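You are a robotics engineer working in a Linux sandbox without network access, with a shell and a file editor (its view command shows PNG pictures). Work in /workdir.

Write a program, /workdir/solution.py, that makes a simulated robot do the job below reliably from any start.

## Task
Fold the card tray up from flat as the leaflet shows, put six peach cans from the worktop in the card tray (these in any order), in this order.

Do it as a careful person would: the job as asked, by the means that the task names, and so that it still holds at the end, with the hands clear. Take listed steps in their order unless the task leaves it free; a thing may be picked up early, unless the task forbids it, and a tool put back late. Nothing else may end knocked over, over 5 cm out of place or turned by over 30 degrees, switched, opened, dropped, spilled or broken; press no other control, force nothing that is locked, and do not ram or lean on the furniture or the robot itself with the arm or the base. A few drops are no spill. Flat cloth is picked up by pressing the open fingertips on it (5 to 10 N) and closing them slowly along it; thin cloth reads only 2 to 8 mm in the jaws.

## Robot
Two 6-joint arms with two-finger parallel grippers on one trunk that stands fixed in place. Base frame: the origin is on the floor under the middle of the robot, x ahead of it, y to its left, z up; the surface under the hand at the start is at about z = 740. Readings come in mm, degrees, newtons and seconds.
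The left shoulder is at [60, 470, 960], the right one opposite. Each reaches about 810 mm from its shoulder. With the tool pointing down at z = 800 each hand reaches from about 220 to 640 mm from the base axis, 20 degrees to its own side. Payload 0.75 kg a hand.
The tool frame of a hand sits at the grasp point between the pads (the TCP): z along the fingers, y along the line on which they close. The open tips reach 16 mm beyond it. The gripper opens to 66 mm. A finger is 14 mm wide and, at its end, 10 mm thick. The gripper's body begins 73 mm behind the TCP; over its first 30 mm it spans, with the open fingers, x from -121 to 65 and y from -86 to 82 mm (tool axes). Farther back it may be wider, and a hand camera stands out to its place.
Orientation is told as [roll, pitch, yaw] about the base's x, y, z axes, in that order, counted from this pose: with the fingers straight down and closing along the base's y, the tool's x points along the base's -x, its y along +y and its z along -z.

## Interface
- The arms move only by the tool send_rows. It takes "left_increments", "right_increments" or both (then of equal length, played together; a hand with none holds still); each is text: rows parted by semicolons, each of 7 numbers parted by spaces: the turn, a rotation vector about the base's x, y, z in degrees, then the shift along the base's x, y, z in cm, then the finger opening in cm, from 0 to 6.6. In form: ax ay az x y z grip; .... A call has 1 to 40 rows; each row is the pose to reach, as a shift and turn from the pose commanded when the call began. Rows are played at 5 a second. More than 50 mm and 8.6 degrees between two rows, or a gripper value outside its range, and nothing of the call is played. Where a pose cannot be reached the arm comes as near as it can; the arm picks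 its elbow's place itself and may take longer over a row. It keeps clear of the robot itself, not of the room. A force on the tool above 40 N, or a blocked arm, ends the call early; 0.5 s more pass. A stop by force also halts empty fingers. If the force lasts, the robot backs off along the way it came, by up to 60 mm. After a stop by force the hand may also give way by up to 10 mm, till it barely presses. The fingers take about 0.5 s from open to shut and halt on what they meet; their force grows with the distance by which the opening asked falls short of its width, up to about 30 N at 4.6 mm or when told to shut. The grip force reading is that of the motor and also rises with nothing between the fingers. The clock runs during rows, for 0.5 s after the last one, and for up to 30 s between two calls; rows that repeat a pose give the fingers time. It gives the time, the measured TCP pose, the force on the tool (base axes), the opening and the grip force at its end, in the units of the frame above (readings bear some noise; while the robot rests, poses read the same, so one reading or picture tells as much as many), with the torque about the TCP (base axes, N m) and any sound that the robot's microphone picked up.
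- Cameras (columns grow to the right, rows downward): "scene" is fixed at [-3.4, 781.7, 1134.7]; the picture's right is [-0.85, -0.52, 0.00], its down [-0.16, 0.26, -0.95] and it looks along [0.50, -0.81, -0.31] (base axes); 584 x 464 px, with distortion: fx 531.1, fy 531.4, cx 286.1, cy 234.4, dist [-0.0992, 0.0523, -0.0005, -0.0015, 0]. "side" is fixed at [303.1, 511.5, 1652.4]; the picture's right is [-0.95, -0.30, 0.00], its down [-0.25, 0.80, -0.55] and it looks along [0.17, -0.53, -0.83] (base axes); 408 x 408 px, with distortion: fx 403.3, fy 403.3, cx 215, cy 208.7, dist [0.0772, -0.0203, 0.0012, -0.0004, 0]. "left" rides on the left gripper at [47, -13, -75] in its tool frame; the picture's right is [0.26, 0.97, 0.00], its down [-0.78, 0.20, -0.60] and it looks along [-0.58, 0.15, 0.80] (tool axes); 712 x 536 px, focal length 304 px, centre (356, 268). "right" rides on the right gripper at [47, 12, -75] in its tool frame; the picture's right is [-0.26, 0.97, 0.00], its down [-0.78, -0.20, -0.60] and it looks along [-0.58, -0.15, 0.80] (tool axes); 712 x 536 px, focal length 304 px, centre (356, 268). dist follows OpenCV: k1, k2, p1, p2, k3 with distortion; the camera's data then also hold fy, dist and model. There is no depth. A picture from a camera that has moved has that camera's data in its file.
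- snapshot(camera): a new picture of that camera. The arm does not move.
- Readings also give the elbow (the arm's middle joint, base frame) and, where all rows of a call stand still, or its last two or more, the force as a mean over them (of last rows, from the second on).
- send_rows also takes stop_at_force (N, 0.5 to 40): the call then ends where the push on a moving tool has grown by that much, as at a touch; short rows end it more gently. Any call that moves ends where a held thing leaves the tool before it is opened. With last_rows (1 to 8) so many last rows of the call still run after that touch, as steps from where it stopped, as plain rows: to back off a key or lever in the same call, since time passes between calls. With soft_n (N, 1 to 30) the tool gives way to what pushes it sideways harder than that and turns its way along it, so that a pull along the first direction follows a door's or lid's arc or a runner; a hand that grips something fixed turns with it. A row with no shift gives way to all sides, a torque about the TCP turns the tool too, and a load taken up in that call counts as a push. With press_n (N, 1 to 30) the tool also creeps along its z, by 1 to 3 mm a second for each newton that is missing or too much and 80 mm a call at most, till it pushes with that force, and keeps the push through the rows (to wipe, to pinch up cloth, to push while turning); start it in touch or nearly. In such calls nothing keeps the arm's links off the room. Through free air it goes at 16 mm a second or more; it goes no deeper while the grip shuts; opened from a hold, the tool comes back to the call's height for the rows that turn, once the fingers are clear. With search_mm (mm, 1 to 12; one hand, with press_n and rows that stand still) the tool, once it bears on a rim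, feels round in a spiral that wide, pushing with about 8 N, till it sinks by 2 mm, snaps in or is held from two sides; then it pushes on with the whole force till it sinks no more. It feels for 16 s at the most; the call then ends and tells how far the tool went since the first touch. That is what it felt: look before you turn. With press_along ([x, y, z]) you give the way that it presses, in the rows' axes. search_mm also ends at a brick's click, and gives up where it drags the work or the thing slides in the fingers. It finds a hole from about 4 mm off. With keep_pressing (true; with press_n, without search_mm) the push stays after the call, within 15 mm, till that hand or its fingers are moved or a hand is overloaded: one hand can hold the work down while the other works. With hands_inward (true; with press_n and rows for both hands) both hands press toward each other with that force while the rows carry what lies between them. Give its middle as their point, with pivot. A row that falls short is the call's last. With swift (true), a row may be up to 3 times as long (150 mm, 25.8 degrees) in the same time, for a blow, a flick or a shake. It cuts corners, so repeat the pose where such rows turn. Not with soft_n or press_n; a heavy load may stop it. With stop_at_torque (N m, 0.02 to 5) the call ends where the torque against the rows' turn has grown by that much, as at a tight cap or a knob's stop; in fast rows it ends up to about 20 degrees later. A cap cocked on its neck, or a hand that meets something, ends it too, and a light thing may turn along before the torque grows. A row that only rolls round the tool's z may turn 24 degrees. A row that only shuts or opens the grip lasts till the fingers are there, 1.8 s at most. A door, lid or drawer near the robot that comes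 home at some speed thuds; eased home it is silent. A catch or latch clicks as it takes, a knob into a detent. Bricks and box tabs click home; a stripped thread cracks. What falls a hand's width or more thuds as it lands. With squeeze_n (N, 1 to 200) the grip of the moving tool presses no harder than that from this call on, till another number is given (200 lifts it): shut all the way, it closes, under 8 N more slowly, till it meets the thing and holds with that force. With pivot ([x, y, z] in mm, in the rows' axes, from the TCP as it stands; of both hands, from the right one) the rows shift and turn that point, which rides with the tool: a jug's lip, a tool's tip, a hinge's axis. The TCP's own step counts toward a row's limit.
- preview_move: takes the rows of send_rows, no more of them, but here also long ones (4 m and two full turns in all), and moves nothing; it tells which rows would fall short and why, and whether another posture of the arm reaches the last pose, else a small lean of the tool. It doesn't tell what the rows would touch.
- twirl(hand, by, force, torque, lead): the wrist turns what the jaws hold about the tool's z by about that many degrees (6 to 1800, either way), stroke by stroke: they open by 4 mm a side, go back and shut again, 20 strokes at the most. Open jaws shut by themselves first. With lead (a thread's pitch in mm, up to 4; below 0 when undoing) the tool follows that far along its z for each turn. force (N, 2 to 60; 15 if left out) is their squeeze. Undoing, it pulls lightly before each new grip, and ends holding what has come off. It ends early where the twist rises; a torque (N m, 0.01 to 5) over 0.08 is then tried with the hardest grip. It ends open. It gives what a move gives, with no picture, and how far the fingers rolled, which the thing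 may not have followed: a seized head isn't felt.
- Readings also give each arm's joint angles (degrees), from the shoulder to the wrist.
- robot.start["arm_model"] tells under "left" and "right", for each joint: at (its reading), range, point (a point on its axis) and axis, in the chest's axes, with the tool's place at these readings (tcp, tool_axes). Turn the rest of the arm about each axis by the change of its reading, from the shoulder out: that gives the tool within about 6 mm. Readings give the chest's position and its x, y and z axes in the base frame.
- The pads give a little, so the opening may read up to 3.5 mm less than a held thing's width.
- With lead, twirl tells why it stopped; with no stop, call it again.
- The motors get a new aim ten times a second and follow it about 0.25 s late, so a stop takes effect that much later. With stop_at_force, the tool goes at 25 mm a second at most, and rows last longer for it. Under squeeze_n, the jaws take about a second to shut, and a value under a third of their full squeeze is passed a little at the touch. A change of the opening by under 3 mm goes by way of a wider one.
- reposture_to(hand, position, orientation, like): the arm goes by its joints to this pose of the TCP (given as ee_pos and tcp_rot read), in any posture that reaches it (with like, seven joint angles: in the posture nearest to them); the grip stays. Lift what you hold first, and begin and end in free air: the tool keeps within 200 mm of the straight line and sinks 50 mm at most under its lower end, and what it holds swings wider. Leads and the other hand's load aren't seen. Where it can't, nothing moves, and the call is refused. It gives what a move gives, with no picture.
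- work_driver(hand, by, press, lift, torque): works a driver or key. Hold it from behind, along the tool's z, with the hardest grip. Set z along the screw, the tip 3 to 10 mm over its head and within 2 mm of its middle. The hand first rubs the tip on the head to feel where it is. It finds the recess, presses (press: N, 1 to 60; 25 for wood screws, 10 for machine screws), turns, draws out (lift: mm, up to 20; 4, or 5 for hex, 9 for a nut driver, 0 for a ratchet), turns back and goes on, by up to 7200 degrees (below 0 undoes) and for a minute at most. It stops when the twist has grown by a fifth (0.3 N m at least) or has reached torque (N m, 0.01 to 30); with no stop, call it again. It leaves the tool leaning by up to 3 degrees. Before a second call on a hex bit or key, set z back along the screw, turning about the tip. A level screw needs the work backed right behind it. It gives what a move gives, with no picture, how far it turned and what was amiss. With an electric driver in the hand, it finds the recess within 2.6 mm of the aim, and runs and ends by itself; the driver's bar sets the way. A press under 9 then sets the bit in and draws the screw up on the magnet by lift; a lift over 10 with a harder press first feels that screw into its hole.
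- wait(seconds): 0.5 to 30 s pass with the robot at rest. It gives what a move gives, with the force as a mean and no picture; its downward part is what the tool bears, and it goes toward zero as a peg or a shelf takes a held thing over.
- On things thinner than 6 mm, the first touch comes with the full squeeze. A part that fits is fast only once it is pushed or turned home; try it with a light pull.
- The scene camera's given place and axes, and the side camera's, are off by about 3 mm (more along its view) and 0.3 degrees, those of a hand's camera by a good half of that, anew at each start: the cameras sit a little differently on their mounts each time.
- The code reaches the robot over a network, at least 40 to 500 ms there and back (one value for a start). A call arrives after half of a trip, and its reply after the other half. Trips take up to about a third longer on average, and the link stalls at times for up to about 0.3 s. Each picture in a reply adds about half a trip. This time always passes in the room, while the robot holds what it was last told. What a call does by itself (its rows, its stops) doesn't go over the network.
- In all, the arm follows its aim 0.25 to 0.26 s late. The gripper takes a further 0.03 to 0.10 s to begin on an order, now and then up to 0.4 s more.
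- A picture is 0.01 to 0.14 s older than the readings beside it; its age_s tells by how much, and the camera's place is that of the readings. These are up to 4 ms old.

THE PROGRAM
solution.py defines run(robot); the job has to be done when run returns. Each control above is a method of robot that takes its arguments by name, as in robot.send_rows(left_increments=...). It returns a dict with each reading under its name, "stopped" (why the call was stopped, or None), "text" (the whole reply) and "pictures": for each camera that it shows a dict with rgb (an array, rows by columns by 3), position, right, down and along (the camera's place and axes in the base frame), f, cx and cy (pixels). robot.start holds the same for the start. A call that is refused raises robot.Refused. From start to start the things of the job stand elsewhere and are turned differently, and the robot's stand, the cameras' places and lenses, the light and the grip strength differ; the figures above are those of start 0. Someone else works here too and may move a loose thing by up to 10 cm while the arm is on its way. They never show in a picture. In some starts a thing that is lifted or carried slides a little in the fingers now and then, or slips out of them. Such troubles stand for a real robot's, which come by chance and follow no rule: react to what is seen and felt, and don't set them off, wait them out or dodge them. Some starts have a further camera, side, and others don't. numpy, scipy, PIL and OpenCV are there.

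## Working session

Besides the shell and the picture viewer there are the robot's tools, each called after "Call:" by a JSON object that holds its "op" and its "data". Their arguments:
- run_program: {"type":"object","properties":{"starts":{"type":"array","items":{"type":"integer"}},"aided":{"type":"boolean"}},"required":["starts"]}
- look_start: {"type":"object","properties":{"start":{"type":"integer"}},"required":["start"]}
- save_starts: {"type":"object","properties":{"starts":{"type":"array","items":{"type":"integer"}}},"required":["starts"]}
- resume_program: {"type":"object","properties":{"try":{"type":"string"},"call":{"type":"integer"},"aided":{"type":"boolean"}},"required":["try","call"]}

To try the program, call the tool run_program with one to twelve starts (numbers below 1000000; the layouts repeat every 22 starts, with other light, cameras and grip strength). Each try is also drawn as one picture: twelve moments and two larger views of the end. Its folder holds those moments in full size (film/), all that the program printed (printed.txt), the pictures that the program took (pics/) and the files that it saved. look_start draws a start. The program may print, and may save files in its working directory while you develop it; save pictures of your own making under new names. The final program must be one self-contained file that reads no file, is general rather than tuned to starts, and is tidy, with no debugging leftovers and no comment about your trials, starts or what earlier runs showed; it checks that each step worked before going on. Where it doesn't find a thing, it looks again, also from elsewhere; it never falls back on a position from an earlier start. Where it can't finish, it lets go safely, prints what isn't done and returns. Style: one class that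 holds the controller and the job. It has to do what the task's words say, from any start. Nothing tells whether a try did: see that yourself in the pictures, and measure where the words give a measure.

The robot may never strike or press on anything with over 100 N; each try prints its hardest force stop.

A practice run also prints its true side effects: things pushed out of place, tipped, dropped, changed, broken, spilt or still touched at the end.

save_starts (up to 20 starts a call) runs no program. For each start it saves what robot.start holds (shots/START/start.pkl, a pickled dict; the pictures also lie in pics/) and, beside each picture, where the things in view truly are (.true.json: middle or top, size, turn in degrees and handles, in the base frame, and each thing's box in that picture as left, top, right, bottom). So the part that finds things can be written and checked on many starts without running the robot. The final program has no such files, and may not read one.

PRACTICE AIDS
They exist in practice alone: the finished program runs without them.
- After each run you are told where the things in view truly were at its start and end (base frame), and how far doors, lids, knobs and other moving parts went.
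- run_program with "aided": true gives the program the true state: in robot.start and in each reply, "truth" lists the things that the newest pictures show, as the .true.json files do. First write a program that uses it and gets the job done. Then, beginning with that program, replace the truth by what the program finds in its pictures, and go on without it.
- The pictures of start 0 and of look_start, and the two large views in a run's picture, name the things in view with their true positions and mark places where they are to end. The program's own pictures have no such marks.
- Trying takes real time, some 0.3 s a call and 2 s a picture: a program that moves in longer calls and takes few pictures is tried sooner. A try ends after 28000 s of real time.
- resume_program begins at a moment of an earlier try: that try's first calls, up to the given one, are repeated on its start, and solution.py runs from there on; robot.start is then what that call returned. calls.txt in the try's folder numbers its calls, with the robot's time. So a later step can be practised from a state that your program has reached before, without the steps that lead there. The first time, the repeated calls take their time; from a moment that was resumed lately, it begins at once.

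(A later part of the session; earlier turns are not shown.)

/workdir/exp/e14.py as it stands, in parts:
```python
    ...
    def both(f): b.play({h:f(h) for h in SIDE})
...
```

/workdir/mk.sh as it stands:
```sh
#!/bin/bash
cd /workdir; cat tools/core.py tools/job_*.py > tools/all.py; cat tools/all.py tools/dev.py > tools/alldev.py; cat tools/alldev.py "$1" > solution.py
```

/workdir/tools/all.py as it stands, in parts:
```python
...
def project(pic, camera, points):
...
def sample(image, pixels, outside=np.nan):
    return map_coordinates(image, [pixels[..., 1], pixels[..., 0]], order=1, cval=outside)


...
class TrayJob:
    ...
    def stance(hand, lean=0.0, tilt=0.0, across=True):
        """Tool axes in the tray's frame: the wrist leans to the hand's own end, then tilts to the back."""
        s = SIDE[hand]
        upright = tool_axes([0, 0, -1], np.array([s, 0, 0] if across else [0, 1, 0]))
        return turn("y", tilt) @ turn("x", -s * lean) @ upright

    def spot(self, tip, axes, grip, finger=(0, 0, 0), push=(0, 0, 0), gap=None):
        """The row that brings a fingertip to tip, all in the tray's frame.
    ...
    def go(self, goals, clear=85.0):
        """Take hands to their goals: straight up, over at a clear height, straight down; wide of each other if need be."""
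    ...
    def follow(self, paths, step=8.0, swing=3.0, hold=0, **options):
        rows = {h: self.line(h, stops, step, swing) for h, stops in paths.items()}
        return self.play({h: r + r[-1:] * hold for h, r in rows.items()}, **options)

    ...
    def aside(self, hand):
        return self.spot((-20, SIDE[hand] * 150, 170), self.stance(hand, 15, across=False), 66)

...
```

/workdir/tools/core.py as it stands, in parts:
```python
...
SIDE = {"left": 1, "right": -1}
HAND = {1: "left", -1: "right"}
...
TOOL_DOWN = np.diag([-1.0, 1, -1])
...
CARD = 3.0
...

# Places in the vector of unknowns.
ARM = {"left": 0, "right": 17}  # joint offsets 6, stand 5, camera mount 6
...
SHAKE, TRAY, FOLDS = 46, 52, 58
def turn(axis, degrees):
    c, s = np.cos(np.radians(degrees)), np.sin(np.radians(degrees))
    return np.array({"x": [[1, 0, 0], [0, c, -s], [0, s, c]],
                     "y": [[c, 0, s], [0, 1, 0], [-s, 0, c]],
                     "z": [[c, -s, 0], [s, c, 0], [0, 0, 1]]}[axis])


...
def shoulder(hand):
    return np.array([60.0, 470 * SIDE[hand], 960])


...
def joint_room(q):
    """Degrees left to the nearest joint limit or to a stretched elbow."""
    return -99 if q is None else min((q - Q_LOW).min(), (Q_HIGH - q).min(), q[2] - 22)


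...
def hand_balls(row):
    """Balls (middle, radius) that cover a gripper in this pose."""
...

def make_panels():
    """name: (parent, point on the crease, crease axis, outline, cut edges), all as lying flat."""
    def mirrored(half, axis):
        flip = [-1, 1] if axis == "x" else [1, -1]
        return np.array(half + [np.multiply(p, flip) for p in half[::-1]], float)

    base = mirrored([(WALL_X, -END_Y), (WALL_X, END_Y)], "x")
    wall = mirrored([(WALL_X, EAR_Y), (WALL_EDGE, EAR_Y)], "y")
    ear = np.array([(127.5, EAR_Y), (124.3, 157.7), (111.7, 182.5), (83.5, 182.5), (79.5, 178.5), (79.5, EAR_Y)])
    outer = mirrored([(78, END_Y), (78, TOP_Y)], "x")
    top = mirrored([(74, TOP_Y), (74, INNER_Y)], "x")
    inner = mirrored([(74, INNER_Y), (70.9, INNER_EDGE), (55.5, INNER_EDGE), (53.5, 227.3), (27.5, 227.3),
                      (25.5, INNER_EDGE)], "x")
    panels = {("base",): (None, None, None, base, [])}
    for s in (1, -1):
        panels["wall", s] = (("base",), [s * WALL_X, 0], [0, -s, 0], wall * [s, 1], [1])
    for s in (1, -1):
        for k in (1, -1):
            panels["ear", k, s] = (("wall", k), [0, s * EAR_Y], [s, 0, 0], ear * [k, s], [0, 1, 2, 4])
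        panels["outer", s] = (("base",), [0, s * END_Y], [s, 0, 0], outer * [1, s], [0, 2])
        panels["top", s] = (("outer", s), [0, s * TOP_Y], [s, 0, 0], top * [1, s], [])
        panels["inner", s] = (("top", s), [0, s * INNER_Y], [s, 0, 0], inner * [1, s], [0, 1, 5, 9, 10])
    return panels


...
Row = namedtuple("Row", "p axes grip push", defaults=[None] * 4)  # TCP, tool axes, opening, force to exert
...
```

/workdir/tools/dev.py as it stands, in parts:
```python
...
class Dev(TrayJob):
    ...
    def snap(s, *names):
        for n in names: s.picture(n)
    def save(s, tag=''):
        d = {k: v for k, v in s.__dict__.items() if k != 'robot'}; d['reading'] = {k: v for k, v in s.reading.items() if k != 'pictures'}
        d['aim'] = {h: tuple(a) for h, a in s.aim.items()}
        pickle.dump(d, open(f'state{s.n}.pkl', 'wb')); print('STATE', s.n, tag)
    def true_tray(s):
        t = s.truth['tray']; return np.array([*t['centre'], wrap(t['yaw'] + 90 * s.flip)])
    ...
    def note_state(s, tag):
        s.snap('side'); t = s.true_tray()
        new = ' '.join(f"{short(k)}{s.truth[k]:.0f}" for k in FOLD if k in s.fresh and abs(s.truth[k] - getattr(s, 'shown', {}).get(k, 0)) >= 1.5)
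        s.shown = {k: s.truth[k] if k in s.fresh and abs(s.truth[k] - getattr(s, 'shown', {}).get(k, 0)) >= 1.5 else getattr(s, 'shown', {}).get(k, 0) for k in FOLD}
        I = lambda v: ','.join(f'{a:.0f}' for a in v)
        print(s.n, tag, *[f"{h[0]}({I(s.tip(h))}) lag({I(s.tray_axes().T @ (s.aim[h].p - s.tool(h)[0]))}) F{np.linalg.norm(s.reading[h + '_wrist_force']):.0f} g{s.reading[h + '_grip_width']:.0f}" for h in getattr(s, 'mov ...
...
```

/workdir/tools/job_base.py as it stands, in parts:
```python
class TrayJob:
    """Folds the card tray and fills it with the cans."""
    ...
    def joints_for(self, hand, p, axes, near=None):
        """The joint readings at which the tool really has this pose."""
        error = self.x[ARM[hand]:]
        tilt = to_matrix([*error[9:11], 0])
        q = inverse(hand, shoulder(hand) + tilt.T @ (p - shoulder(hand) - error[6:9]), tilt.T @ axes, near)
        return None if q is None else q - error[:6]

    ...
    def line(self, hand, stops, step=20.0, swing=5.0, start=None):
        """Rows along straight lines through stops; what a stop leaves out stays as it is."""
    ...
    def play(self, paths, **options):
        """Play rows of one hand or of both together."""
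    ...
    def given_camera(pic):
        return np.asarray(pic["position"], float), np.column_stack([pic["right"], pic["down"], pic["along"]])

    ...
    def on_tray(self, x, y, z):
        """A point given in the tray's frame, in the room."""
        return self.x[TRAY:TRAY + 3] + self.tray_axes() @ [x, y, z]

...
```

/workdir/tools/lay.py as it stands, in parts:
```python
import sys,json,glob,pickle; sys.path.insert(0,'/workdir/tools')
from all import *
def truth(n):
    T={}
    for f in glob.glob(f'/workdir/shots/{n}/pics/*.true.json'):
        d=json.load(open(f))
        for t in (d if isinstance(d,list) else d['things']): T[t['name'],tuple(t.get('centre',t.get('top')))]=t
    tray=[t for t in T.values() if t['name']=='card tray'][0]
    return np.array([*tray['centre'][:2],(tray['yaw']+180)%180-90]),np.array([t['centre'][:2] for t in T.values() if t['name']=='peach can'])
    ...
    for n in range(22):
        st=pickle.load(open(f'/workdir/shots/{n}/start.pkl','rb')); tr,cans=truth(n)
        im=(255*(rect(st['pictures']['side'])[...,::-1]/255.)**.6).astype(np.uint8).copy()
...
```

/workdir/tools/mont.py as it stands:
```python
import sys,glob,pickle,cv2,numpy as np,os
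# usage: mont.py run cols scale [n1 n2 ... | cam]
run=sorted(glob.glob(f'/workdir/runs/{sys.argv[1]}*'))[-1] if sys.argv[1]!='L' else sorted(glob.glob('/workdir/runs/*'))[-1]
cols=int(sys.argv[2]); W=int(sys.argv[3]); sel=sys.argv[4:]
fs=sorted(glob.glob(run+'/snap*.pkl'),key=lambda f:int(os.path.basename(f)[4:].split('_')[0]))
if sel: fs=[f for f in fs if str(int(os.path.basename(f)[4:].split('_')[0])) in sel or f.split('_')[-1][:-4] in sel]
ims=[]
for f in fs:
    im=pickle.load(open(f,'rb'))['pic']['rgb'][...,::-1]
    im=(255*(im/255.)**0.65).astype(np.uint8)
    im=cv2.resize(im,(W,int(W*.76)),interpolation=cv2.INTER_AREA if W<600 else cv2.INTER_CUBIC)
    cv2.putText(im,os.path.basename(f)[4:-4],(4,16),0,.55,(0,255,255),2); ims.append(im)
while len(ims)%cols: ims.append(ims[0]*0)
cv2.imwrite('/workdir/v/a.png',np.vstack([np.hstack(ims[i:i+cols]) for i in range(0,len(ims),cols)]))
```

Call:
{"op": "resume_program", "data": {"try": "046_start9", "call": 265, "aided": true}}

```text
start 9: the program ran to its end; ended at 622 s after 79 calls; force stops 0; side effects: none; picture: runs/047_start9/film.png
truly, at the start (base frame, mm): card tray middle [405.0, -49.0, 741.0], turned -80.0 degrees; peach can middle [563.0, 243.0, 785.0], turned -9.0 degrees; card tray inside top [409.0, -48.0, 743.0], turned -80.0 degrees; peach can middle [401.0, -318.0, 785.0], turned -46.0 degrees; peach can middle [326.0, 300.0, 785.0], turned -140.0 degrees; peach can middle [573.0, -323.0, 785.0], turned -133.0 degrees; peach can middle [415.0, 282.0, 785.0], turned -85.0 degrees; peach can middle [303.0, -346.0, 785.0], turned -117.0 degrees; card tray right front ear middle [330.0, -209.0, 741.0], turned to 0.0 degrees (shut 90.0, open 0.0); card tray right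 outer wall middle [430.0, -187.0, 741.0], turned to 0.0 degrees (shut 90.0, open 0.0); card tray right wall top middle [435.0, -216.0, 741.0], turned to 0.0 degrees (shut 90.0, open 0.0); card tray right inner wall middle [440.0, -245.0, 741.0], turned to 0.0 degrees (shut 90.0, open 0.0); card tray front wall middle [304.0, -67.0, 741.0], turned to 0.0 degrees (shut 90.0, open 0.0); card tray right back ear middle [531.0, -173.0, 741.0], turned to 0.0 degrees (shut 90.0, open 0.0); card tray left wall top middle [375.0, 118.0, 741.0], turned to 0.0 degrees (shut 90.0, open 0.0); card tray left inner wall middle [370.0, 147.0, 741.0], turned to 0.0 degrees (shut 90.0, open 0.0)
truly, at the end (base frame, mm): card tray middle [403.0, -55.0, 741.0], turned -78.0 degrees; peach can middle [563.0, 243.0, 785.0], turned -9.0 degrees; card tray inside top [406.0, -54.0, 743.0], turned -78.0 degrees; peach can middle [401.0, -321.0, 785.0], turned -46.0 degrees; peach can middle [326.0, 300.0, 785.0], turned -140.0 degrees; peach can middle [573.0, -323.0, 785.0], turned -133.0 degrees; peach can middle [415.0, 282.0, 785.0], turned -85.0 degrees; peach can middle [303.0, -346.0, 785.0], turned -117.0 degrees; card tray right wall top middle [425.0, -163.0, 795.0], turned to 90.0 degrees (shut 90.0, open 0.0); card tray left wall top middle [380.0, 53.0, 794.0], turned to 92.4 degrees (shut 90.0, open 0.0); card tray right outer wall middle [426.0, -166.0, 768.0], turned to 89.4 degrees (shut 90.0, open 0.0); card tray right front ear middle [382.0, -172.0, 769.0], turned to 89.6 degrees (shut 90.0, open 0.0); card tray right inner wall middle [424.0, -159.0, 768.0], turned to 89.2 degrees (shut 90.0, open 0.0); card tray left outer wall middle [379.0, 56.0, 768.0], turned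 to 89.5 degrees (shut 90.0, open 0.0); card tray left front ear middle [337.0, 44.0, 769.0], turned to 89.6 degrees (shut 90.0, open 0.0); card tray left inner wall middle [381.0, 49.0, 768.0], turned to 86.8 degrees (shut 90.0, open 0.0)
truly, parts that move: card tray right front ear turns from 90 (shut) to 0 (open) degrees: 0 at the start, 0 to 90 on the way, 89.6 at the end; card tray right outer wall turns from 90 (shut) to 0 (open) degrees: 0 at the start, -0.2 to 90.5 on the way, 89.4 at the end; card tray right wall top turns from 90 (shut) to 0 (open) degrees: 0 at the start, 0 to 98.5 on the way, 90 at the end; card tray right inner wall turns from 90 (shut) to 0 (open) degrees: 0 at the start, 0 to 109 on the way, 89.2 at the end; card tray front wall turns from 90 (shut) to 0 (open) degrees: 0 at the start, 0 to 86.2 on the way, 86.1 at the end; card tray right back ear turns from 90 (shut) to 0 (open) degrees: 0 at the start, 0 to 90 on the way, 89.6 at the end; card tray left wall top turns from 90 (shut) to 0 (open) degrees: 0 at the start, 0 to 92.5 on the way, 92.4 at the end; card tray left inner wall turns from 90 (shut) to 0 (open) degrees: 0 at the start, 0 to 99.4 on the way, 86.8 at the end
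276 pinch r(-0,-193,14) lag(0,3,-0) F20 g61 | 402,-59,11  T+92 I+87 E+-86 T-13 I-13
278 pinch r(-1,-190,19) lag(1,3,-1) F19 g60 | 402,-59,11  T-21 I-15
282 rest r(2,-191,43) lag(-2,1,-1) F4 g66 | 402,-56,12  W+90 T-8 I-0
STATE 284 
292 0 r(2,-190,5) lag(-2,-1,0) F12 g66 | 402,-56,12  
294 30 r(-1,-164,71) lag(1,1,1) F4 g66 | 402,-55,12  O-25 T-20 I-9
296 60 r(0,-127,109) lag(-0,-1,-2) F4 g47 | 402,-55,12  W+88 T-17 I-7
298 90 r(1,-74,106) lag(-1,0,3) F7 g41 | 402,-55,12  T-20 I-9
301 rest r(-0,-152,127) lag(0,-2,-0) F4 g60 | 402,-55,12  T-10 I-1
STATE 303 
306 up r(-1,-101,91) lag(1,0,3) F7 g3 | 402,-55,12  E+-90 O-90 T-22 I-10
308 65 r(-1,-98,72) lag(1,-5,0) F6 g43 | 402,-55,12  E--89 O-82 T-61 I-14
310 100 r(-1,-97,43) lag(1,1,4) F7 g54 | 402,-55,12  O-85 T-94 I-12
  ?? 310 hand gap 6
312 130 r(0,-99,28) lag(-0,4,2) F7 g39 | 402,-55,12  O-88 T-98 I-35
  ?? 312 hand gap 4
314 160 r(1,-104,24) lag(-1,0,-5) F11 g23 | 402,-55,12  I-57
  ?? 314 hand gap 7
316 180 r(1,-105,24) lag(-1,-5,-8) F7 g19 | 402,-55,12  T-95 I-65
STATE 317 
319 astride r(0,-94,7) lag(-0,1,1) F4 g38 | 402,-53,12  T-91 I-54
321 squeezed r(1,-107,9) lag(-1,1,-1) F7 g9 | 403,-51,12  O-90 T-71 I-109
324 6 r(-2,-111,4) lag(2,3,4) F8 g9 | 400,-55,12  
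326 11 r(-2,-111,3) lag(2,3,3) F15 g9 | 400,-55,12  T-76 I-104
328 16 r(-2,-111,3) lag(2,3,1) F19 g9 | 400,-55,12  
330 22 r(-2,-111,3) lag(2,3,0) F27 g9 | 400,-56,12  
333 off r(1,-110,81) lag(-1,2,-1) F5 g40 | 405,-53,12  I-102
STATE 335 
  !! 337 ['heard: click, click']
338 seated r(-1,-108,56) lag(1,1,0) F27 g40 | 405,-53,12  T-90 I-89
344  true [403. -55. 741.  12.] 0 W+88? W-86 E++90? E-+90 O+90 T+92 I+87 E+-90? E--90 O-89 T-90 I-89
STATE 344
```

```bash
cd /workdir; ls runs/047_start9/snap*_{left,right,scene}.pkl | xargs -n1 basename | tr '\n' ' '; python3 tools/mont.py L 3 560 269 283 284 287 341 342 343 344 302
```

```text
snap266_scene.pkl snap270_right.pkl snap271_scene.pkl snap283_scene.pkl snap286_right.pkl snap287_left.pkl snap288_scene.pkl snap302_scene.pkl snap334_scene.pkl snap341_left.pkl snap342_right.pkl snap343_scene.pkl 
```

View /workdir/v/a.png

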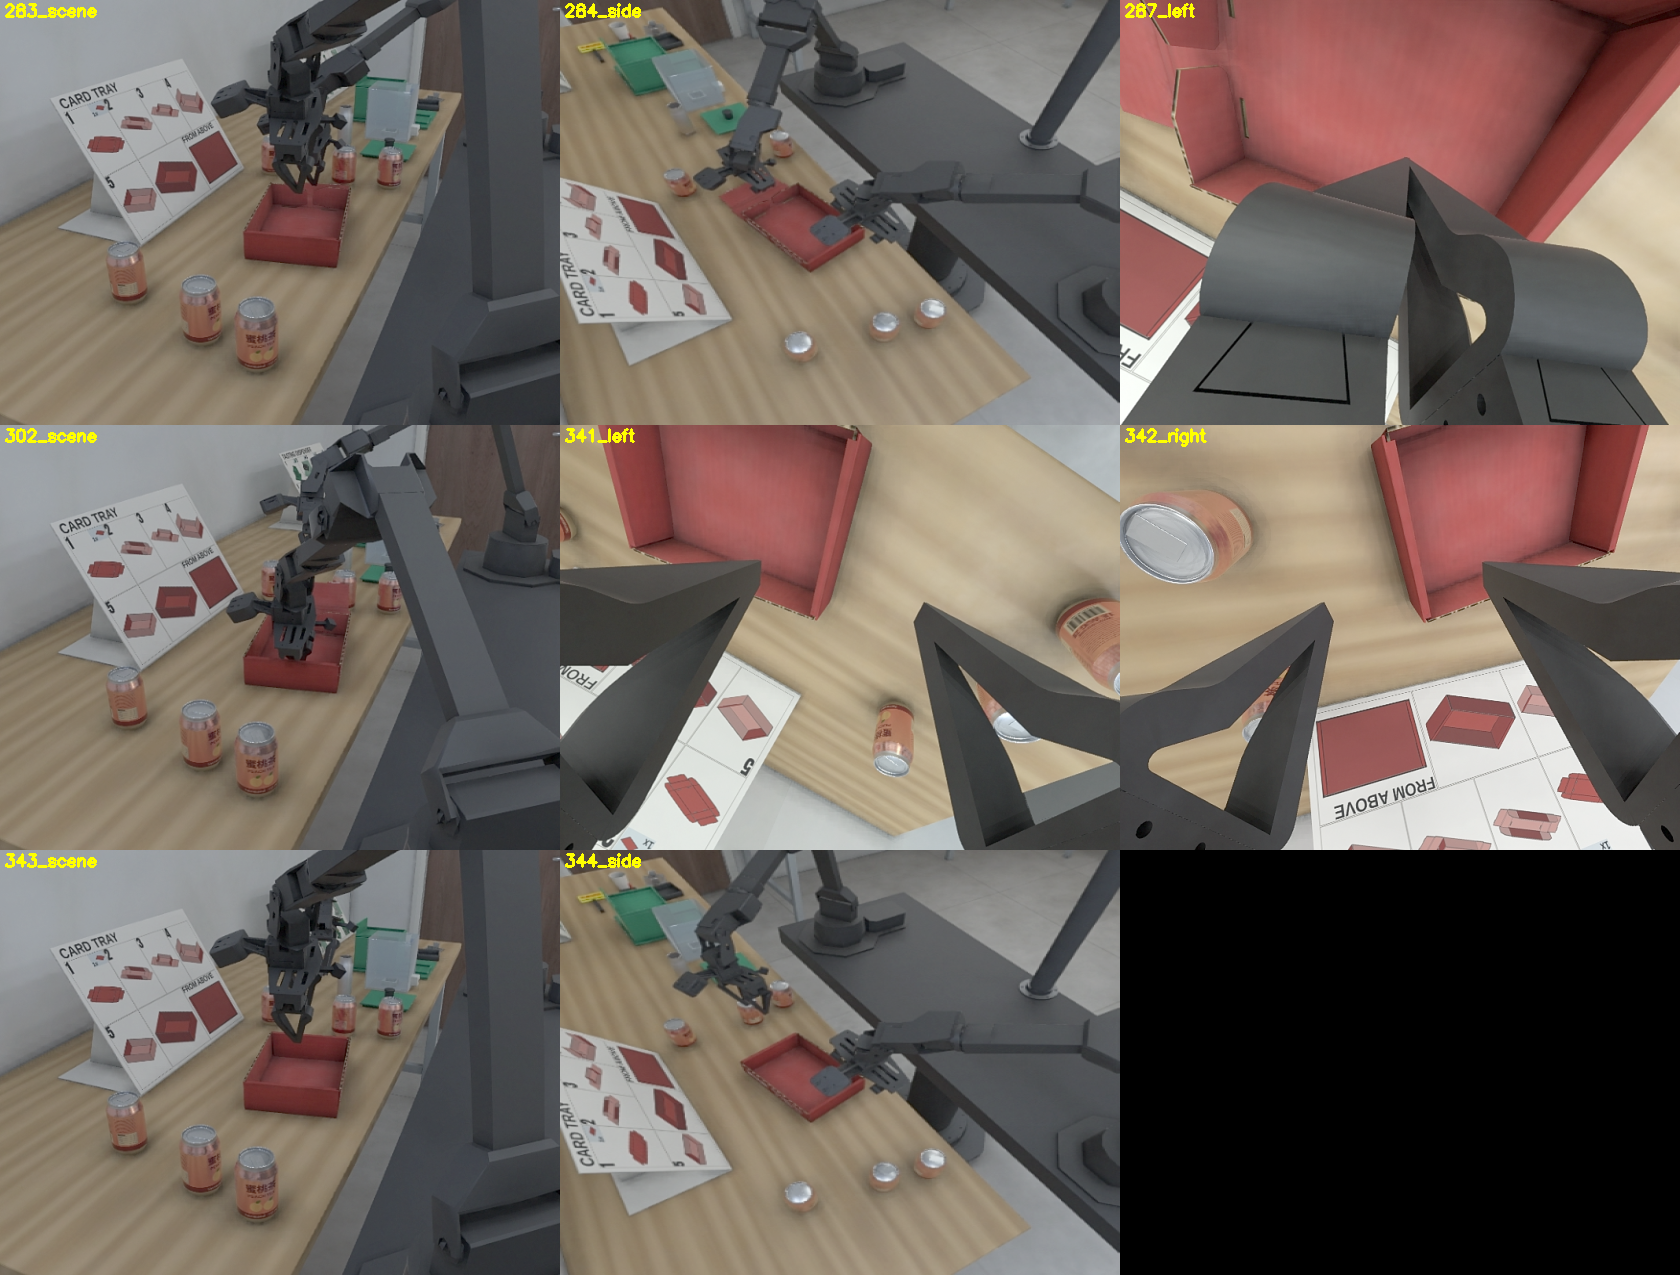

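```bash
cd /workdir; python3 - <<'E'
p='tools/core.py'; s=open(p).read()
s=s.replace('''# Places in the vector''','''CAN_RADIUS, CAN_HEIGHT = 26.5, 90.0
PLACES = [(x, y) for y in (0, 66, -66) for x in (37, -37)]  # of the cans in the tray

# Places in the vector''')
s=s.replace('''def make_panels():''','''def gap_to_cans(row, cans):
    """How near a gripper comes to cans that stand at these points."""
    middles, sizes = hand_balls(row)
    d = middles[:, None] - np.reshape(cans, (-1, 3))
    out, up = np.hypot(d[..., 0], d[..., 1]) - CAN_RADIUS, d[..., 2] - CAN_HEIGHT
    gaps = np.hypot(np.maximum(out, 0), np.maximum(up, 0)) + np.minimum(np.maximum(out, up), 0) - sizes[:, None]
    return gaps.min(initial=999)


def make_panels():''')
open(p,'w').write(s)
E
cat > tools/job_pack.py <<'E'

    # ------------------------------------------------------------------ packing the cans

    @staticmethod
    def holding(foot, heading, lean, grip):
        """The row that has the pads round the upper part of a can that stands at foot."""
        axes = turn("z", heading) @ turn("y", -lean) @ TOOL_DOWN
        return Row(foot + [0, 0, 62] - 9 * axes[:, 2], axes, grip, np.zeros(3))

    def ease(self, hand, row, cans):
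        """How comfortable a pose is for the arm and how far from the cans."""
        joints = [self.joints_for(hand, row.p + [0, 0, up], row.axes) for up in (0, 105)]
        room = min(min(joint_room(q), 99 if q is None else abs(q[4]) - 10) for q in joints)
        return min(gap_to_cans(row, cans), 1.5 * room, 12 + 0.1 * room)

    def plan_carry(self, hand, can, place, others):
        """The headings at a can and at its place, and the lean for both."""
        plans, bearing = [], np.degrees(np.arctan2(*(can - shoulder(hand))[1::-1]))
        for lean in (0, 10, 20, 30, 40):
            best = [max((self.ease(hand, self.holding(foot, h, lean, 66), others) - 0.01 * abs(h - around), h) for h in around + turns)
                    for foot, around, turns in ((can, bearing, np.arange(-80, 81, 10)),
                                                (place, self.x[TRAY + 5] - SIDE[hand] * 48, SIDE[hand] * np.array([0, 96, -84])))]
            plans.append((min(best)[0] - 0.05 * lean, best[0][1], best[1][1], lean))
        return max(plans)

    def pack_can(self, hand, can, place, others):
        ease, pick, put, lean = self.plan_carry(hand, can, place, others)
        print('plan', hand, can, place, ease, pick, put, lean)
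        up = lambda row, height: row._replace(p=row.p + [0, 0, height])
        self.go({hand: up(self.holding(can, pick, lean, 66), 70)}, 160)
        self.snap(hand, 'scene')
        self.follow({hand: [self.holding(can, pick, lean, 66)]}, 12, hold=1)
        taken = self.holding(can, pick, lean, 0)
        self.follow({hand: [taken]}, hold=3, squeeze_n=200)
        self.note_state('grip'); self.snap(hand)
        load = np.array([0, 0, 2.0])
        over = up(self.holding(place, put, lean, 0), 105)
        lift = self.line(hand, [up(taken, 105)._replace(push=load)], 14)
        self.play({hand: lift + self.line(hand, [over._replace(push=load)], 22, 6, lift[-1])})
        self.note_state('over'); self.snap(hand)
        self.follow({hand: [up(over, -95)._replace(push=load), up(over, -106)]}, 12, hold=2)
        self.note_state('down')
        free = up(over, -106)._replace(grip=64)
        self.follow({hand: [free, free, free, up(free, 70)]}, 12)
        self.note_state('off')
E
cat > exp/e39.py <<'E'
def run(robot):
    b=Dev(robot,'/workdir/runs/047_start9/state344.pkl'); self=b
    cans=[np.array([x-2.4,y-1.1,b.x[TRAY+2]]) for x,y in [(563,243),(401,-321),(326,300),(573,-323),(415,282),(303,-346)]]
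    placed=[]
    for i,(x,y) in zip((0,3,4,2,1,5),PLACES):
        can=cans[i]; cans[i]=None; hand=HAND[np.sign(can[1])]
        place=b.on_tray(x,y,CARD); other=HAND[-SIDE[hand]]
        b.go({other:b.spot((-60,SIDE[other]*260,170),b.stance(other,0,across=False),66)},160)
        b.pack_can(hand,can,place,[c for c in cans if c is not None]+placed); placed.append(place)
        b.snap('side'); T=b.true_tray()
        print([ (turn('z',-T[3])@(np.array(t['centre'])-T[:3])).round().tolist()+[t['tilt']] for t in b.cans_true if np.linalg.norm(np.array(t['centre'])-T[:3])<130])
        b.save()
    b.go({h:b.aside(h) for h in SIDE},160); b.snap('scene','left','right')
E
./mk.sh exp/e39.py
```

```text
(no output)
```

Call:
{"op": "resume_program", "data": {"try": "047_start9", "call": 344, "aided": true}}

```text
start 9: the program crashed; ended at 683 s after 41 calls; force stops 0; side effects: none; picture: runs/048_start9/film.png
truly, at the start (base frame, mm): card tray middle [405.0, -49.0, 741.0], turned -80.0 degrees; peach can middle [563.0, 243.0, 785.0], turned -9.0 degrees; card tray inside top [409.0, -48.0, 743.0], turned -80.0 degrees; peach can middle [401.0, -318.0, 785.0], turned -46.0 degrees; peach can middle [326.0, 300.0, 785.0], turned -140.0 degrees; peach can middle [573.0, -323.0, 785.0], turned -133.0 degrees; peach can middle [415.0, 282.0, 785.0], turned -85.0 degrees; peach can middle [303.0, -346.0, 785.0], turned -117.0 degrees; card tray right front ear middle [330.0, -209.0, 741.0], turned to 0.0 degrees (shut 90.0, open 0.0); card tray right outer wall middle [430.0, -187.0, 741.0], turned to 0.0 degrees (shut 90.0, open 0.0); card tray right wall top middle [435.0, -216.0, 741.0], turned to 0.0 degrees (shut 90.0, open 0.0);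 card tray right inner wall middle [440.0, -245.0, 741.0], turned to 0.0 degrees (shut 90.0, open 0.0); card tray front wall middle [304.0, -67.0, 741.0], turned to 0.0 degrees (shut 90.0, open 0.0); card tray right back ear middle [531.0, -173.0, 741.0], turned to 0.0 degrees (shut 90.0, open 0.0); card tray left wall top middle [375.0, 118.0, 741.0], turned to 0.0 degrees (shut 90.0, open 0.0); card tray left inner wall middle [370.0, 147.0, 741.0], turned to 0.0 degrees (shut 90.0, open 0.0)
truly, at the end (base frame, mm): card tray middle [409.0, -57.0, 741.0], turned -79.0 degrees; peach can middle [365.0, -66.0, 788.0], turned -89.0 degrees; card tray inside top [413.0, -57.0, 743.0], turned -79.0 degrees; peach can middle [434.0, 254.0, 785.0], turned -86.0 degrees; peach can middle [326.0, 300.0, 785.0], turned -140.0 degrees; peach can middle [303.0, -346.0, 785.0], turned -117.0 degrees; peach can middle [575.0, 218.0, 785.0], turned -12.0 degrees; peach can middle [401.0, -321.0, 785.0], turned -46.0 degrees; card tray left wall top middle [387.0, 51.0, 794.0], turned to 92.4 degrees (shut 90.0, open 0.0); card tray left outer wall middle [386.0, 54.0, 768.0], turned to 89.5 degrees (shut 90.0, open 0.0); card tray right wall top middle [438.0, -199.0, 787.0], turned to 53.2 degrees (shut 90.0, open 0.0); card tray back wall middle [485.0, -42.0, 768.0], turned to 87.6 degrees (shut 90.0, open 0.0); card tray right inner wall middle [432.0, -174.0, 796.0], turned to 62.1 degrees (shut 90.0, open 0.0); card tray right front ear middle [388.0, -176.0, 769.0], turned to 86.4 degrees (shut 90.0, open 0.0); card tray right outer wall middle [435.0, -185.0, 763.0], turned to 52.2 degrees (shut 90.0, open 0.0); card tray front wall middle [332.0, -73.0, 768.0], turned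 to 86.1 degrees (shut 90.0, open 0.0)
truly, parts that move: card tray right front ear turns from 90 (shut) to 0 (open) degrees: 0 at the start, 0 to 89.7 on the way, 86.4 at the end; card tray right outer wall turns from 90 (shut) to 0 (open) degrees: 0 at the start, -0.2 to 90.5 on the way, 52.2 at the end; card tray right wall top turns from 90 (shut) to 0 (open) degrees: 0 at the start, 0 to 98.3 on the way, 53.2 at the end; card tray right inner wall turns from 90 (shut) to 0 (open) degrees: 0 at the start, 0 to 108.5 on the way, 62.1 at the end; card tray front wall turns from 90 (shut) to 0 (open) degrees: 0 at the start, 0 to 86.2 on the way, 86.1 at the end; card tray right back ear turns from 90 (shut) to 0 (open) degrees: 0 at the start, 0 to 89.7 on the way, 87.4 at the end; card tray left wall top turns from 90 (shut) to 0 (open) degrees: 0 at the start, 0 to 92.5 on the way, 92.4 at the end; card tray left inner wall turns from 90 (shut) to 0 (open) degrees: 0 at the start, 0 to 86.8 on the way, 86.8 at the end
plan left [560.6 241.9 739.7] [436.8 -48.4 742.7] 12.559358289532279 25.50346527390537 -36.0 30
351 grip l(231,246,94) lag(-9,12,-37) F7 g0 | 409,-57,11  T-70 I-108
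354 over l(46,-19,203) lag(-7,15,-38) F3 g0 | 409,-57,11  
357 down l(44,-17,92) lag(-6,14,-33) F2 g0 | 409,-57,11  
359 off l(44,-19,159) lag(-6,16,-30) F4 g64 | 409,-57,11  
[]
STATE 360 
plan right [ 570.6 -324.1  739.7] [364.4 -63.8 742.7] 14.626715274348529 15.946877943848365 60.0 10
367 grip r(114,-301,66) lag(-2,3,-10) F7 g52 | 409,-57,11  
370 over r(-35,-1,175) lag(-1,2,-11) F8 g52 | 409,-57,11  
373 down r(-35,0,70) lag(-1,1,-12) F9 g52 | 409,-57,11  E--86 I-62
375 off r(-35,-0,140) lag(-1,1,-12) F3 g64 | 409,-57,11  
[[-45.0, -0.0, 47.0, 0]]
STATE 376 
plan left [412.6 280.9 739.7] [423.1  16.2 742.7] 12.293130262499545 31.795262462715467 -120.0 10
383 grip l(92,315,92) lag(-9,12,-35) F12 g0 | 409,-57,11  E+-87 O-52 T-53
  !! 385 ['left hand out of reach, approached as far as the arm can: row 33 (row 33: the arm is stretched; short by 6.0 mm and 3.0 degrees)']
Traceback (most recent call last):
  File "solution.py", line 960, in run
    b.pack_can(hand,can,place,[c for c in cans if c is not None]+placed); placed.append(place)
    ~~~~~~~~~~^^^^^^^^^^^^^^^^^^^^^^^^^^^^^^^^^^^^^^^^^^^^^^^^^^^^^^^^^^
  File "solution.py", line 847, in pack_can
    self.play({hand: lift + self.line(hand, [over._replace(push=load)], 22, 6, lift[-1])})
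    ~~~~~~~~~^^^^^^^^^^^^^^^^^^^^^^^^^^^^^^^^^^^^^^^^^^^^^^^^^^^^^^^^^^^^^^^^^^^^^^^^^^^^^
  File "solution.py", line 951, in play
    return TrayJob.play(s, paths, **o)
           ~~~~~~~~~~~~^^^^^^^^^^^^^^^
  File "solution.py", line 380, in play
    raise Interrupted(reply["stopped"] or "out of reach")
<run_path>.Interrupted: out of reach
```

```bash
cd /workdir; sed -n '305,350p' runs/048_start9/calls.txt | cut -c1-150; echo; sed -n '305,345p' runs/047_start9/calls.txt | cut -c1-150 | head -12; python3 - <<'E'
import pickle,sys,numpy as np
sys.path.insert(0,'tools'); from all import *
np.set_printoptions(precision=1,suppress=True)
d=pickle.load(open('runs/048_start9/state360.pkl','rb'))
for n,r,c,a,h,x in d['log'][-34:]:
    print(n,r['time'],np.array(r['left_ee_pos'])-c['left'][0],np.array(r['right_ee_pos'])-c['right'][0],r['stopped'])
E
```

```text
305 580.7 s send_rows
306 580.8 s snapshot
307 582.2 s send_rows
308 582.3 s snapshot
309 584.2 s send_rows
310 584.3 s snapshot
311 585.6 s send_rows
312 585.6 s snapshot
313 587.2 s send_rows
314 587.2 s snapshot
315 588.3 s send_rows
316 588.4 s snapshot
317 591.7 s send_rows
318 594.5 s send_rows
319 594.6 s snapshot
320 596.5 s send_rows
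321 596.5 s snapshot
322 598.2 s send_rows
323 599.6 s send_rows
324 599.7 s snapshot
325 601.2 s send_rows
326 601.2 s snapshot
327 602.7 s send_rows
328 602.7 s snapshot
329 604.2 s send_rows
330 604.3 s snapshot
331 606.0 s send_rows
332 609.6 s send_rows
333 609.6 s snapshot
334 609.8 s snapshot
335 609.9 s snapshot
336 613.6 s send_rows
337 616.0 s send_rows
338 616.1 s snapshot
339 617.8 s send_rows
340 621.6 s send_rows
341 621.7 s snapshot
342 621.9 s snapshot
343 622.2 s snapshot
344 622.4 s snapshot
345 624.5 s send_rows
346 627.8 s send_rows
347 628.0 s snapshot
348 628.1 s snapshot
349 630.2 s send_rows
350 632.0 s send_rows

305 580.7 s send_rows
306 580.8 s snapshot
307 582.0 s send_rows
308 582.1 s snapshot
309 584.1 s send_rows
310 584.1 s snapshot
311 585.4 s send_rows
312 585.5 s snapshot
313 586.5 s send_rows
314 586.6 s snapshot
315 587.7 s send_rows
316 587.8 s snapshot
290 541.8 [ 6.  -7.6 17.7] [-2.1 -0.3 -2.6] None
291 543.6 [ 5.9 -7.2 17.4] [-1.6 -8.8 -5. ] None
293 546.8 [ 5.7 -7.2 17.3] [ -4.6  -7.6 -22.8] None
295 549.8 [ 5.7 -7.1 17.4] [ -5.3  -5.4 -23.5] None
297 552.7 [ 5.6 -7.1 17.4] [-0.4 -6.9 -8.4] None
300 571.5 [ 5.5 -6.8 17.3] [ -5.5  -2.6 -23.9] None
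304 574.8 [ 5.6 -6.8 17.3] [-0.4  1.9  8.4] None
305 580.7 [ 5.4 -6.7 17.3] [ 0.6 -7.7 -6.7] None
307 582.0 [ 5.4 -6.7 17.3] [-2.  -1.1 -1.2] None
309 584.1 [ 5.4 -6.7 17.3] [-2.6 -2.7 -3.1] None
311 585.4 [ 5.4 -6.7 17.3] [-1.9 -0.6 -1.8] None
313 586.5 [ 5.6 -6.5 17.3] [-2.1 -4.3 -0.9] None
315 587.7 [ 5.6 -6.5 17.3] [ -7.3   0.7 -14.6] None
317 591.0 [ -3.5  -0.2 -21.3] [ -5.7  -2.  -14.6] None
318 593.9 [ -3.6   0.3 -21.2] [ 1.3 -0.9 -1.2] None
320 595.8 [ -3.6   0.7 -20.9] [ -5.4  -4.3 -19. ] None
322 597.6 [ -3.6   0.9 -20.7] [ -5.3  -5.  -19. ] None
323 599.0 [ -3.6   1.  -20.5] [0.3 0.5 0.9] None
325 600.5 [ -3.5   1.1 -20.3] [3.5 3.1 8.4] None
327 602.1 [ -3.5   1.2 -20.1] [ 7.1  6.  16.1] None
329 603.6 [ -3.5   1.3 -19.9] [11.2  9.4 23.8] None
331 605.4 [ -3.3   1.4 -19.6] [ -8.   -7.  -25.7] None
332 609.0 [ -3.1   1.3 -19.1] [ -5.8  -6.9 -25.1] None
336 613.0 [ -3.1   1.5 -18.4] [ 0.7 -1.2 -1.7] None
337 615.4 [ -3.1   1.6 -18. ] [ 7.6  5.9 16.6] None
339 617.2 [ -3.2   1.7 -17.7] [ -5.7  -6.9 -25.7] None
340 621.0 [-3.1  1.9 -9.4] [ -0.8   0.7 -16.7] None
345 624.5 [ 6.2 -9.8 21.7] [-0.  -0.1 -2.1] None
346 627.8 [  8.1 -12.6  30.3] [-0.4 -0.4 -2.2] None
349 630.2 [ 10.  -11.3  35.5] [-0.7 -0.7 -2.1] None
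350 632.0 [  9.8 -10.3  33.5] [-0.9 -0.9 -2. ] None
353 637.9 [ 9.7 -8.6 21.3] [-1.2 -1.6 -1.6] None
356 641.0 [ 9.1 -9.1 26.4] [-1.3 -1.8 -1.3] None
358 643.9 [ 7.2 -8.2 -8.5] [-1.4 -1.9 -1.1] None
```

```bash
cd /workdir
cat > tools/col.py <<'E'
import sys; sys.path.insert(0,'/workdir/tools')
from lay import *
np.set_printoptions(precision=2,suppress=True,linewidth=200)
rng=np.random.default_rng(0)
import collections
A=collections.defaultdict(list); rows=[]
for n in range(40):
    st=pickle.load(open(f'/workdir/shots/{n}/start.pkl','rb')); tr,cans=truth(n); R=turn('z',tr[2])
    for name,pic in st['pictures'].items():
        cam=TrayJob.given_camera(pic); rgb=cv2.GaussianBlur(pic['rgb'].astype(np.float32),(0,0),.7)
        u=rng.uniform(-1,1,(300,3))
        sets={'card':np.array([*tr[:2],743])+(u*[65,200,0])@R.T,'table':np.array([*tr[:2],740])+(np.column_stack([np.sign(u[:,0])*(150+20*u[:,2]),u[:,1]*150,0*u[:,0]]))@R.T}
        b=[];l=[]
        for c in cans:
            a=np.arctan2(*(cam[0][:2]-c)[::-1])+u[:50,0]*.7
            b.append(np.column_stack([c[0]+26*np.cos(a),c[1]+26*np.sin(a),790+20*u[:50,1]])); l.append(np.array([*c,830])+u[:50]*[10,10,0])
        sets['can']=np.vstack(b); sets['lid']=np.vstack(l); out={}
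        for k,P in sets.items():
            px=project(pic,cam,P); v=np.stack([sample(rgb[...,i],px) for i in range(3)],1); v=v[np.isfinite(v).all(1)]
            f=np.column_stack([(v[:,0]-v[:,1])/(v[:,0]+v[:,1]+20),(v[:,1]-v[:,2])/(v[:,1]+v[:,2]+20),v.max(1)])
            A[k].append(f); out[k]=f
        if name=='scene': 
            m=lambda k,t: np.median(out[k][out[k][:,0]>t],0) if (out[k][:,0]>t).any() else np.zeros(3)
            if n%3==0: print(n,name,m('card',.2),m('table',.04),m('can',.1),m('lid',-1))
im=np.zeros((700,900,3),np.uint8)
for k,c in (('table',(0,255,0)),('card',(60,60,255)),('can',(0,200,255)),('lid',(255,200,0))):
    f=np.vstack(A[k]); H=np.histogram2d(350-f[:,1]*1000+150,f[:,0]*1000+150,bins=(175,225),range=((0,700),(0,900)))[0]
    im=np.maximum(im,(cv2.resize(np.clip(np.log1p(H)/4,0,1),(900,700),interpolation=0)[...,None]*c).astype(np.uint8))
for t in range(-1,8): cv2.line(im,(150+100*t,0),(150+100*t,700),(70,70,70)); cv2.line(im,(0,500-100*t),(900,500-100*t),(70,70,70)); cv2.putText(im,f'{t/10}',(152+100*t,690),0,.5,(255,255,255)); cv2.putText(im,f'{t/10}',(2,498-100*t),0,.5,(255,255,255))
cv2.imwrite('/workdir/v/a.png',im)
E
python3 tools/col.py
```

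```text
0 scene [ 0.37  0.02 91.41] [ 0.1   0.13 92.06] [ 0.27  0.11 79.78] [ 0.01 -0.   87.53]
3 scene [ 0.35  0.02 99.82] [  0.07   0.13 108.02] [ 0.25  0.1  82.4 ] [ -0.02  -0.01 106.23]
6 scene [ 0.36  0.03 86.02] [ 0.08  0.15 90.76] [ 0.26  0.13 77.16] [-0.01  0.01 73.96]
9 scene [ 0.35 -0.01 99.57] [ 0.07  0.12 99.09] [ 0.25  0.1  86.06] [-0.02 -0.02 96.21]
12 scene [ 0.37  0.02 84.77] [ 0.09  0.13 88.58] [ 0.26  0.11 70.69] [ 0.   -0.   84.63]
15 scene [ 0.34  0.02 86.51] [ 0.08  0.13 90.82] [ 0.26  0.12 75.69] [  0.07   0.02 103.76]
18 scene [ 0.36  0.01 91.5 ] [ 0.08  0.12 95.98] [ 0.25  0.1  78.05] [-0.02 -0.02 97.58]
21 scene [ 0.35  0.02 76.85] [ 0.08  0.14 83.17] [ 0.25  0.12 68.48] [-0.02  0.   62.97]
24 scene [  0.37   0.01 106.1 ] [  0.09   0.12 109.25] [ 0.25  0.12 88.15] [ -0.01  -0.02 117.4 ]
27 scene [ 0.36  0.   85.97] [ 0.08  0.12 89.49] [ 0.26  0.11 76.23] [-0.01 -0.02 87.33]
30 scene [ 0.36  0.02 91.1 ] [ 0.08  0.13 96.38] [ 0.24  0.12 80.23] [ -0.01  -0.01 101.9 ]
33 scene [  0.38   0.05 102.1 ] [  0.1    0.16 107.31] [ 0.25  0.15 87.68] [ 0.01  0.02 98.86]
36 scene [  0.37   0.04 119.69] [  0.09   0.15 123.35] [  0.26   0.14 105.87] [ 0.01  0.01 98.41]
39 scene [  0.35  -0.01 111.87] [  0.07   0.12 115.1 ] [ 0.23  0.11 99.43] [ -0.03  -0.03 105.21]
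```

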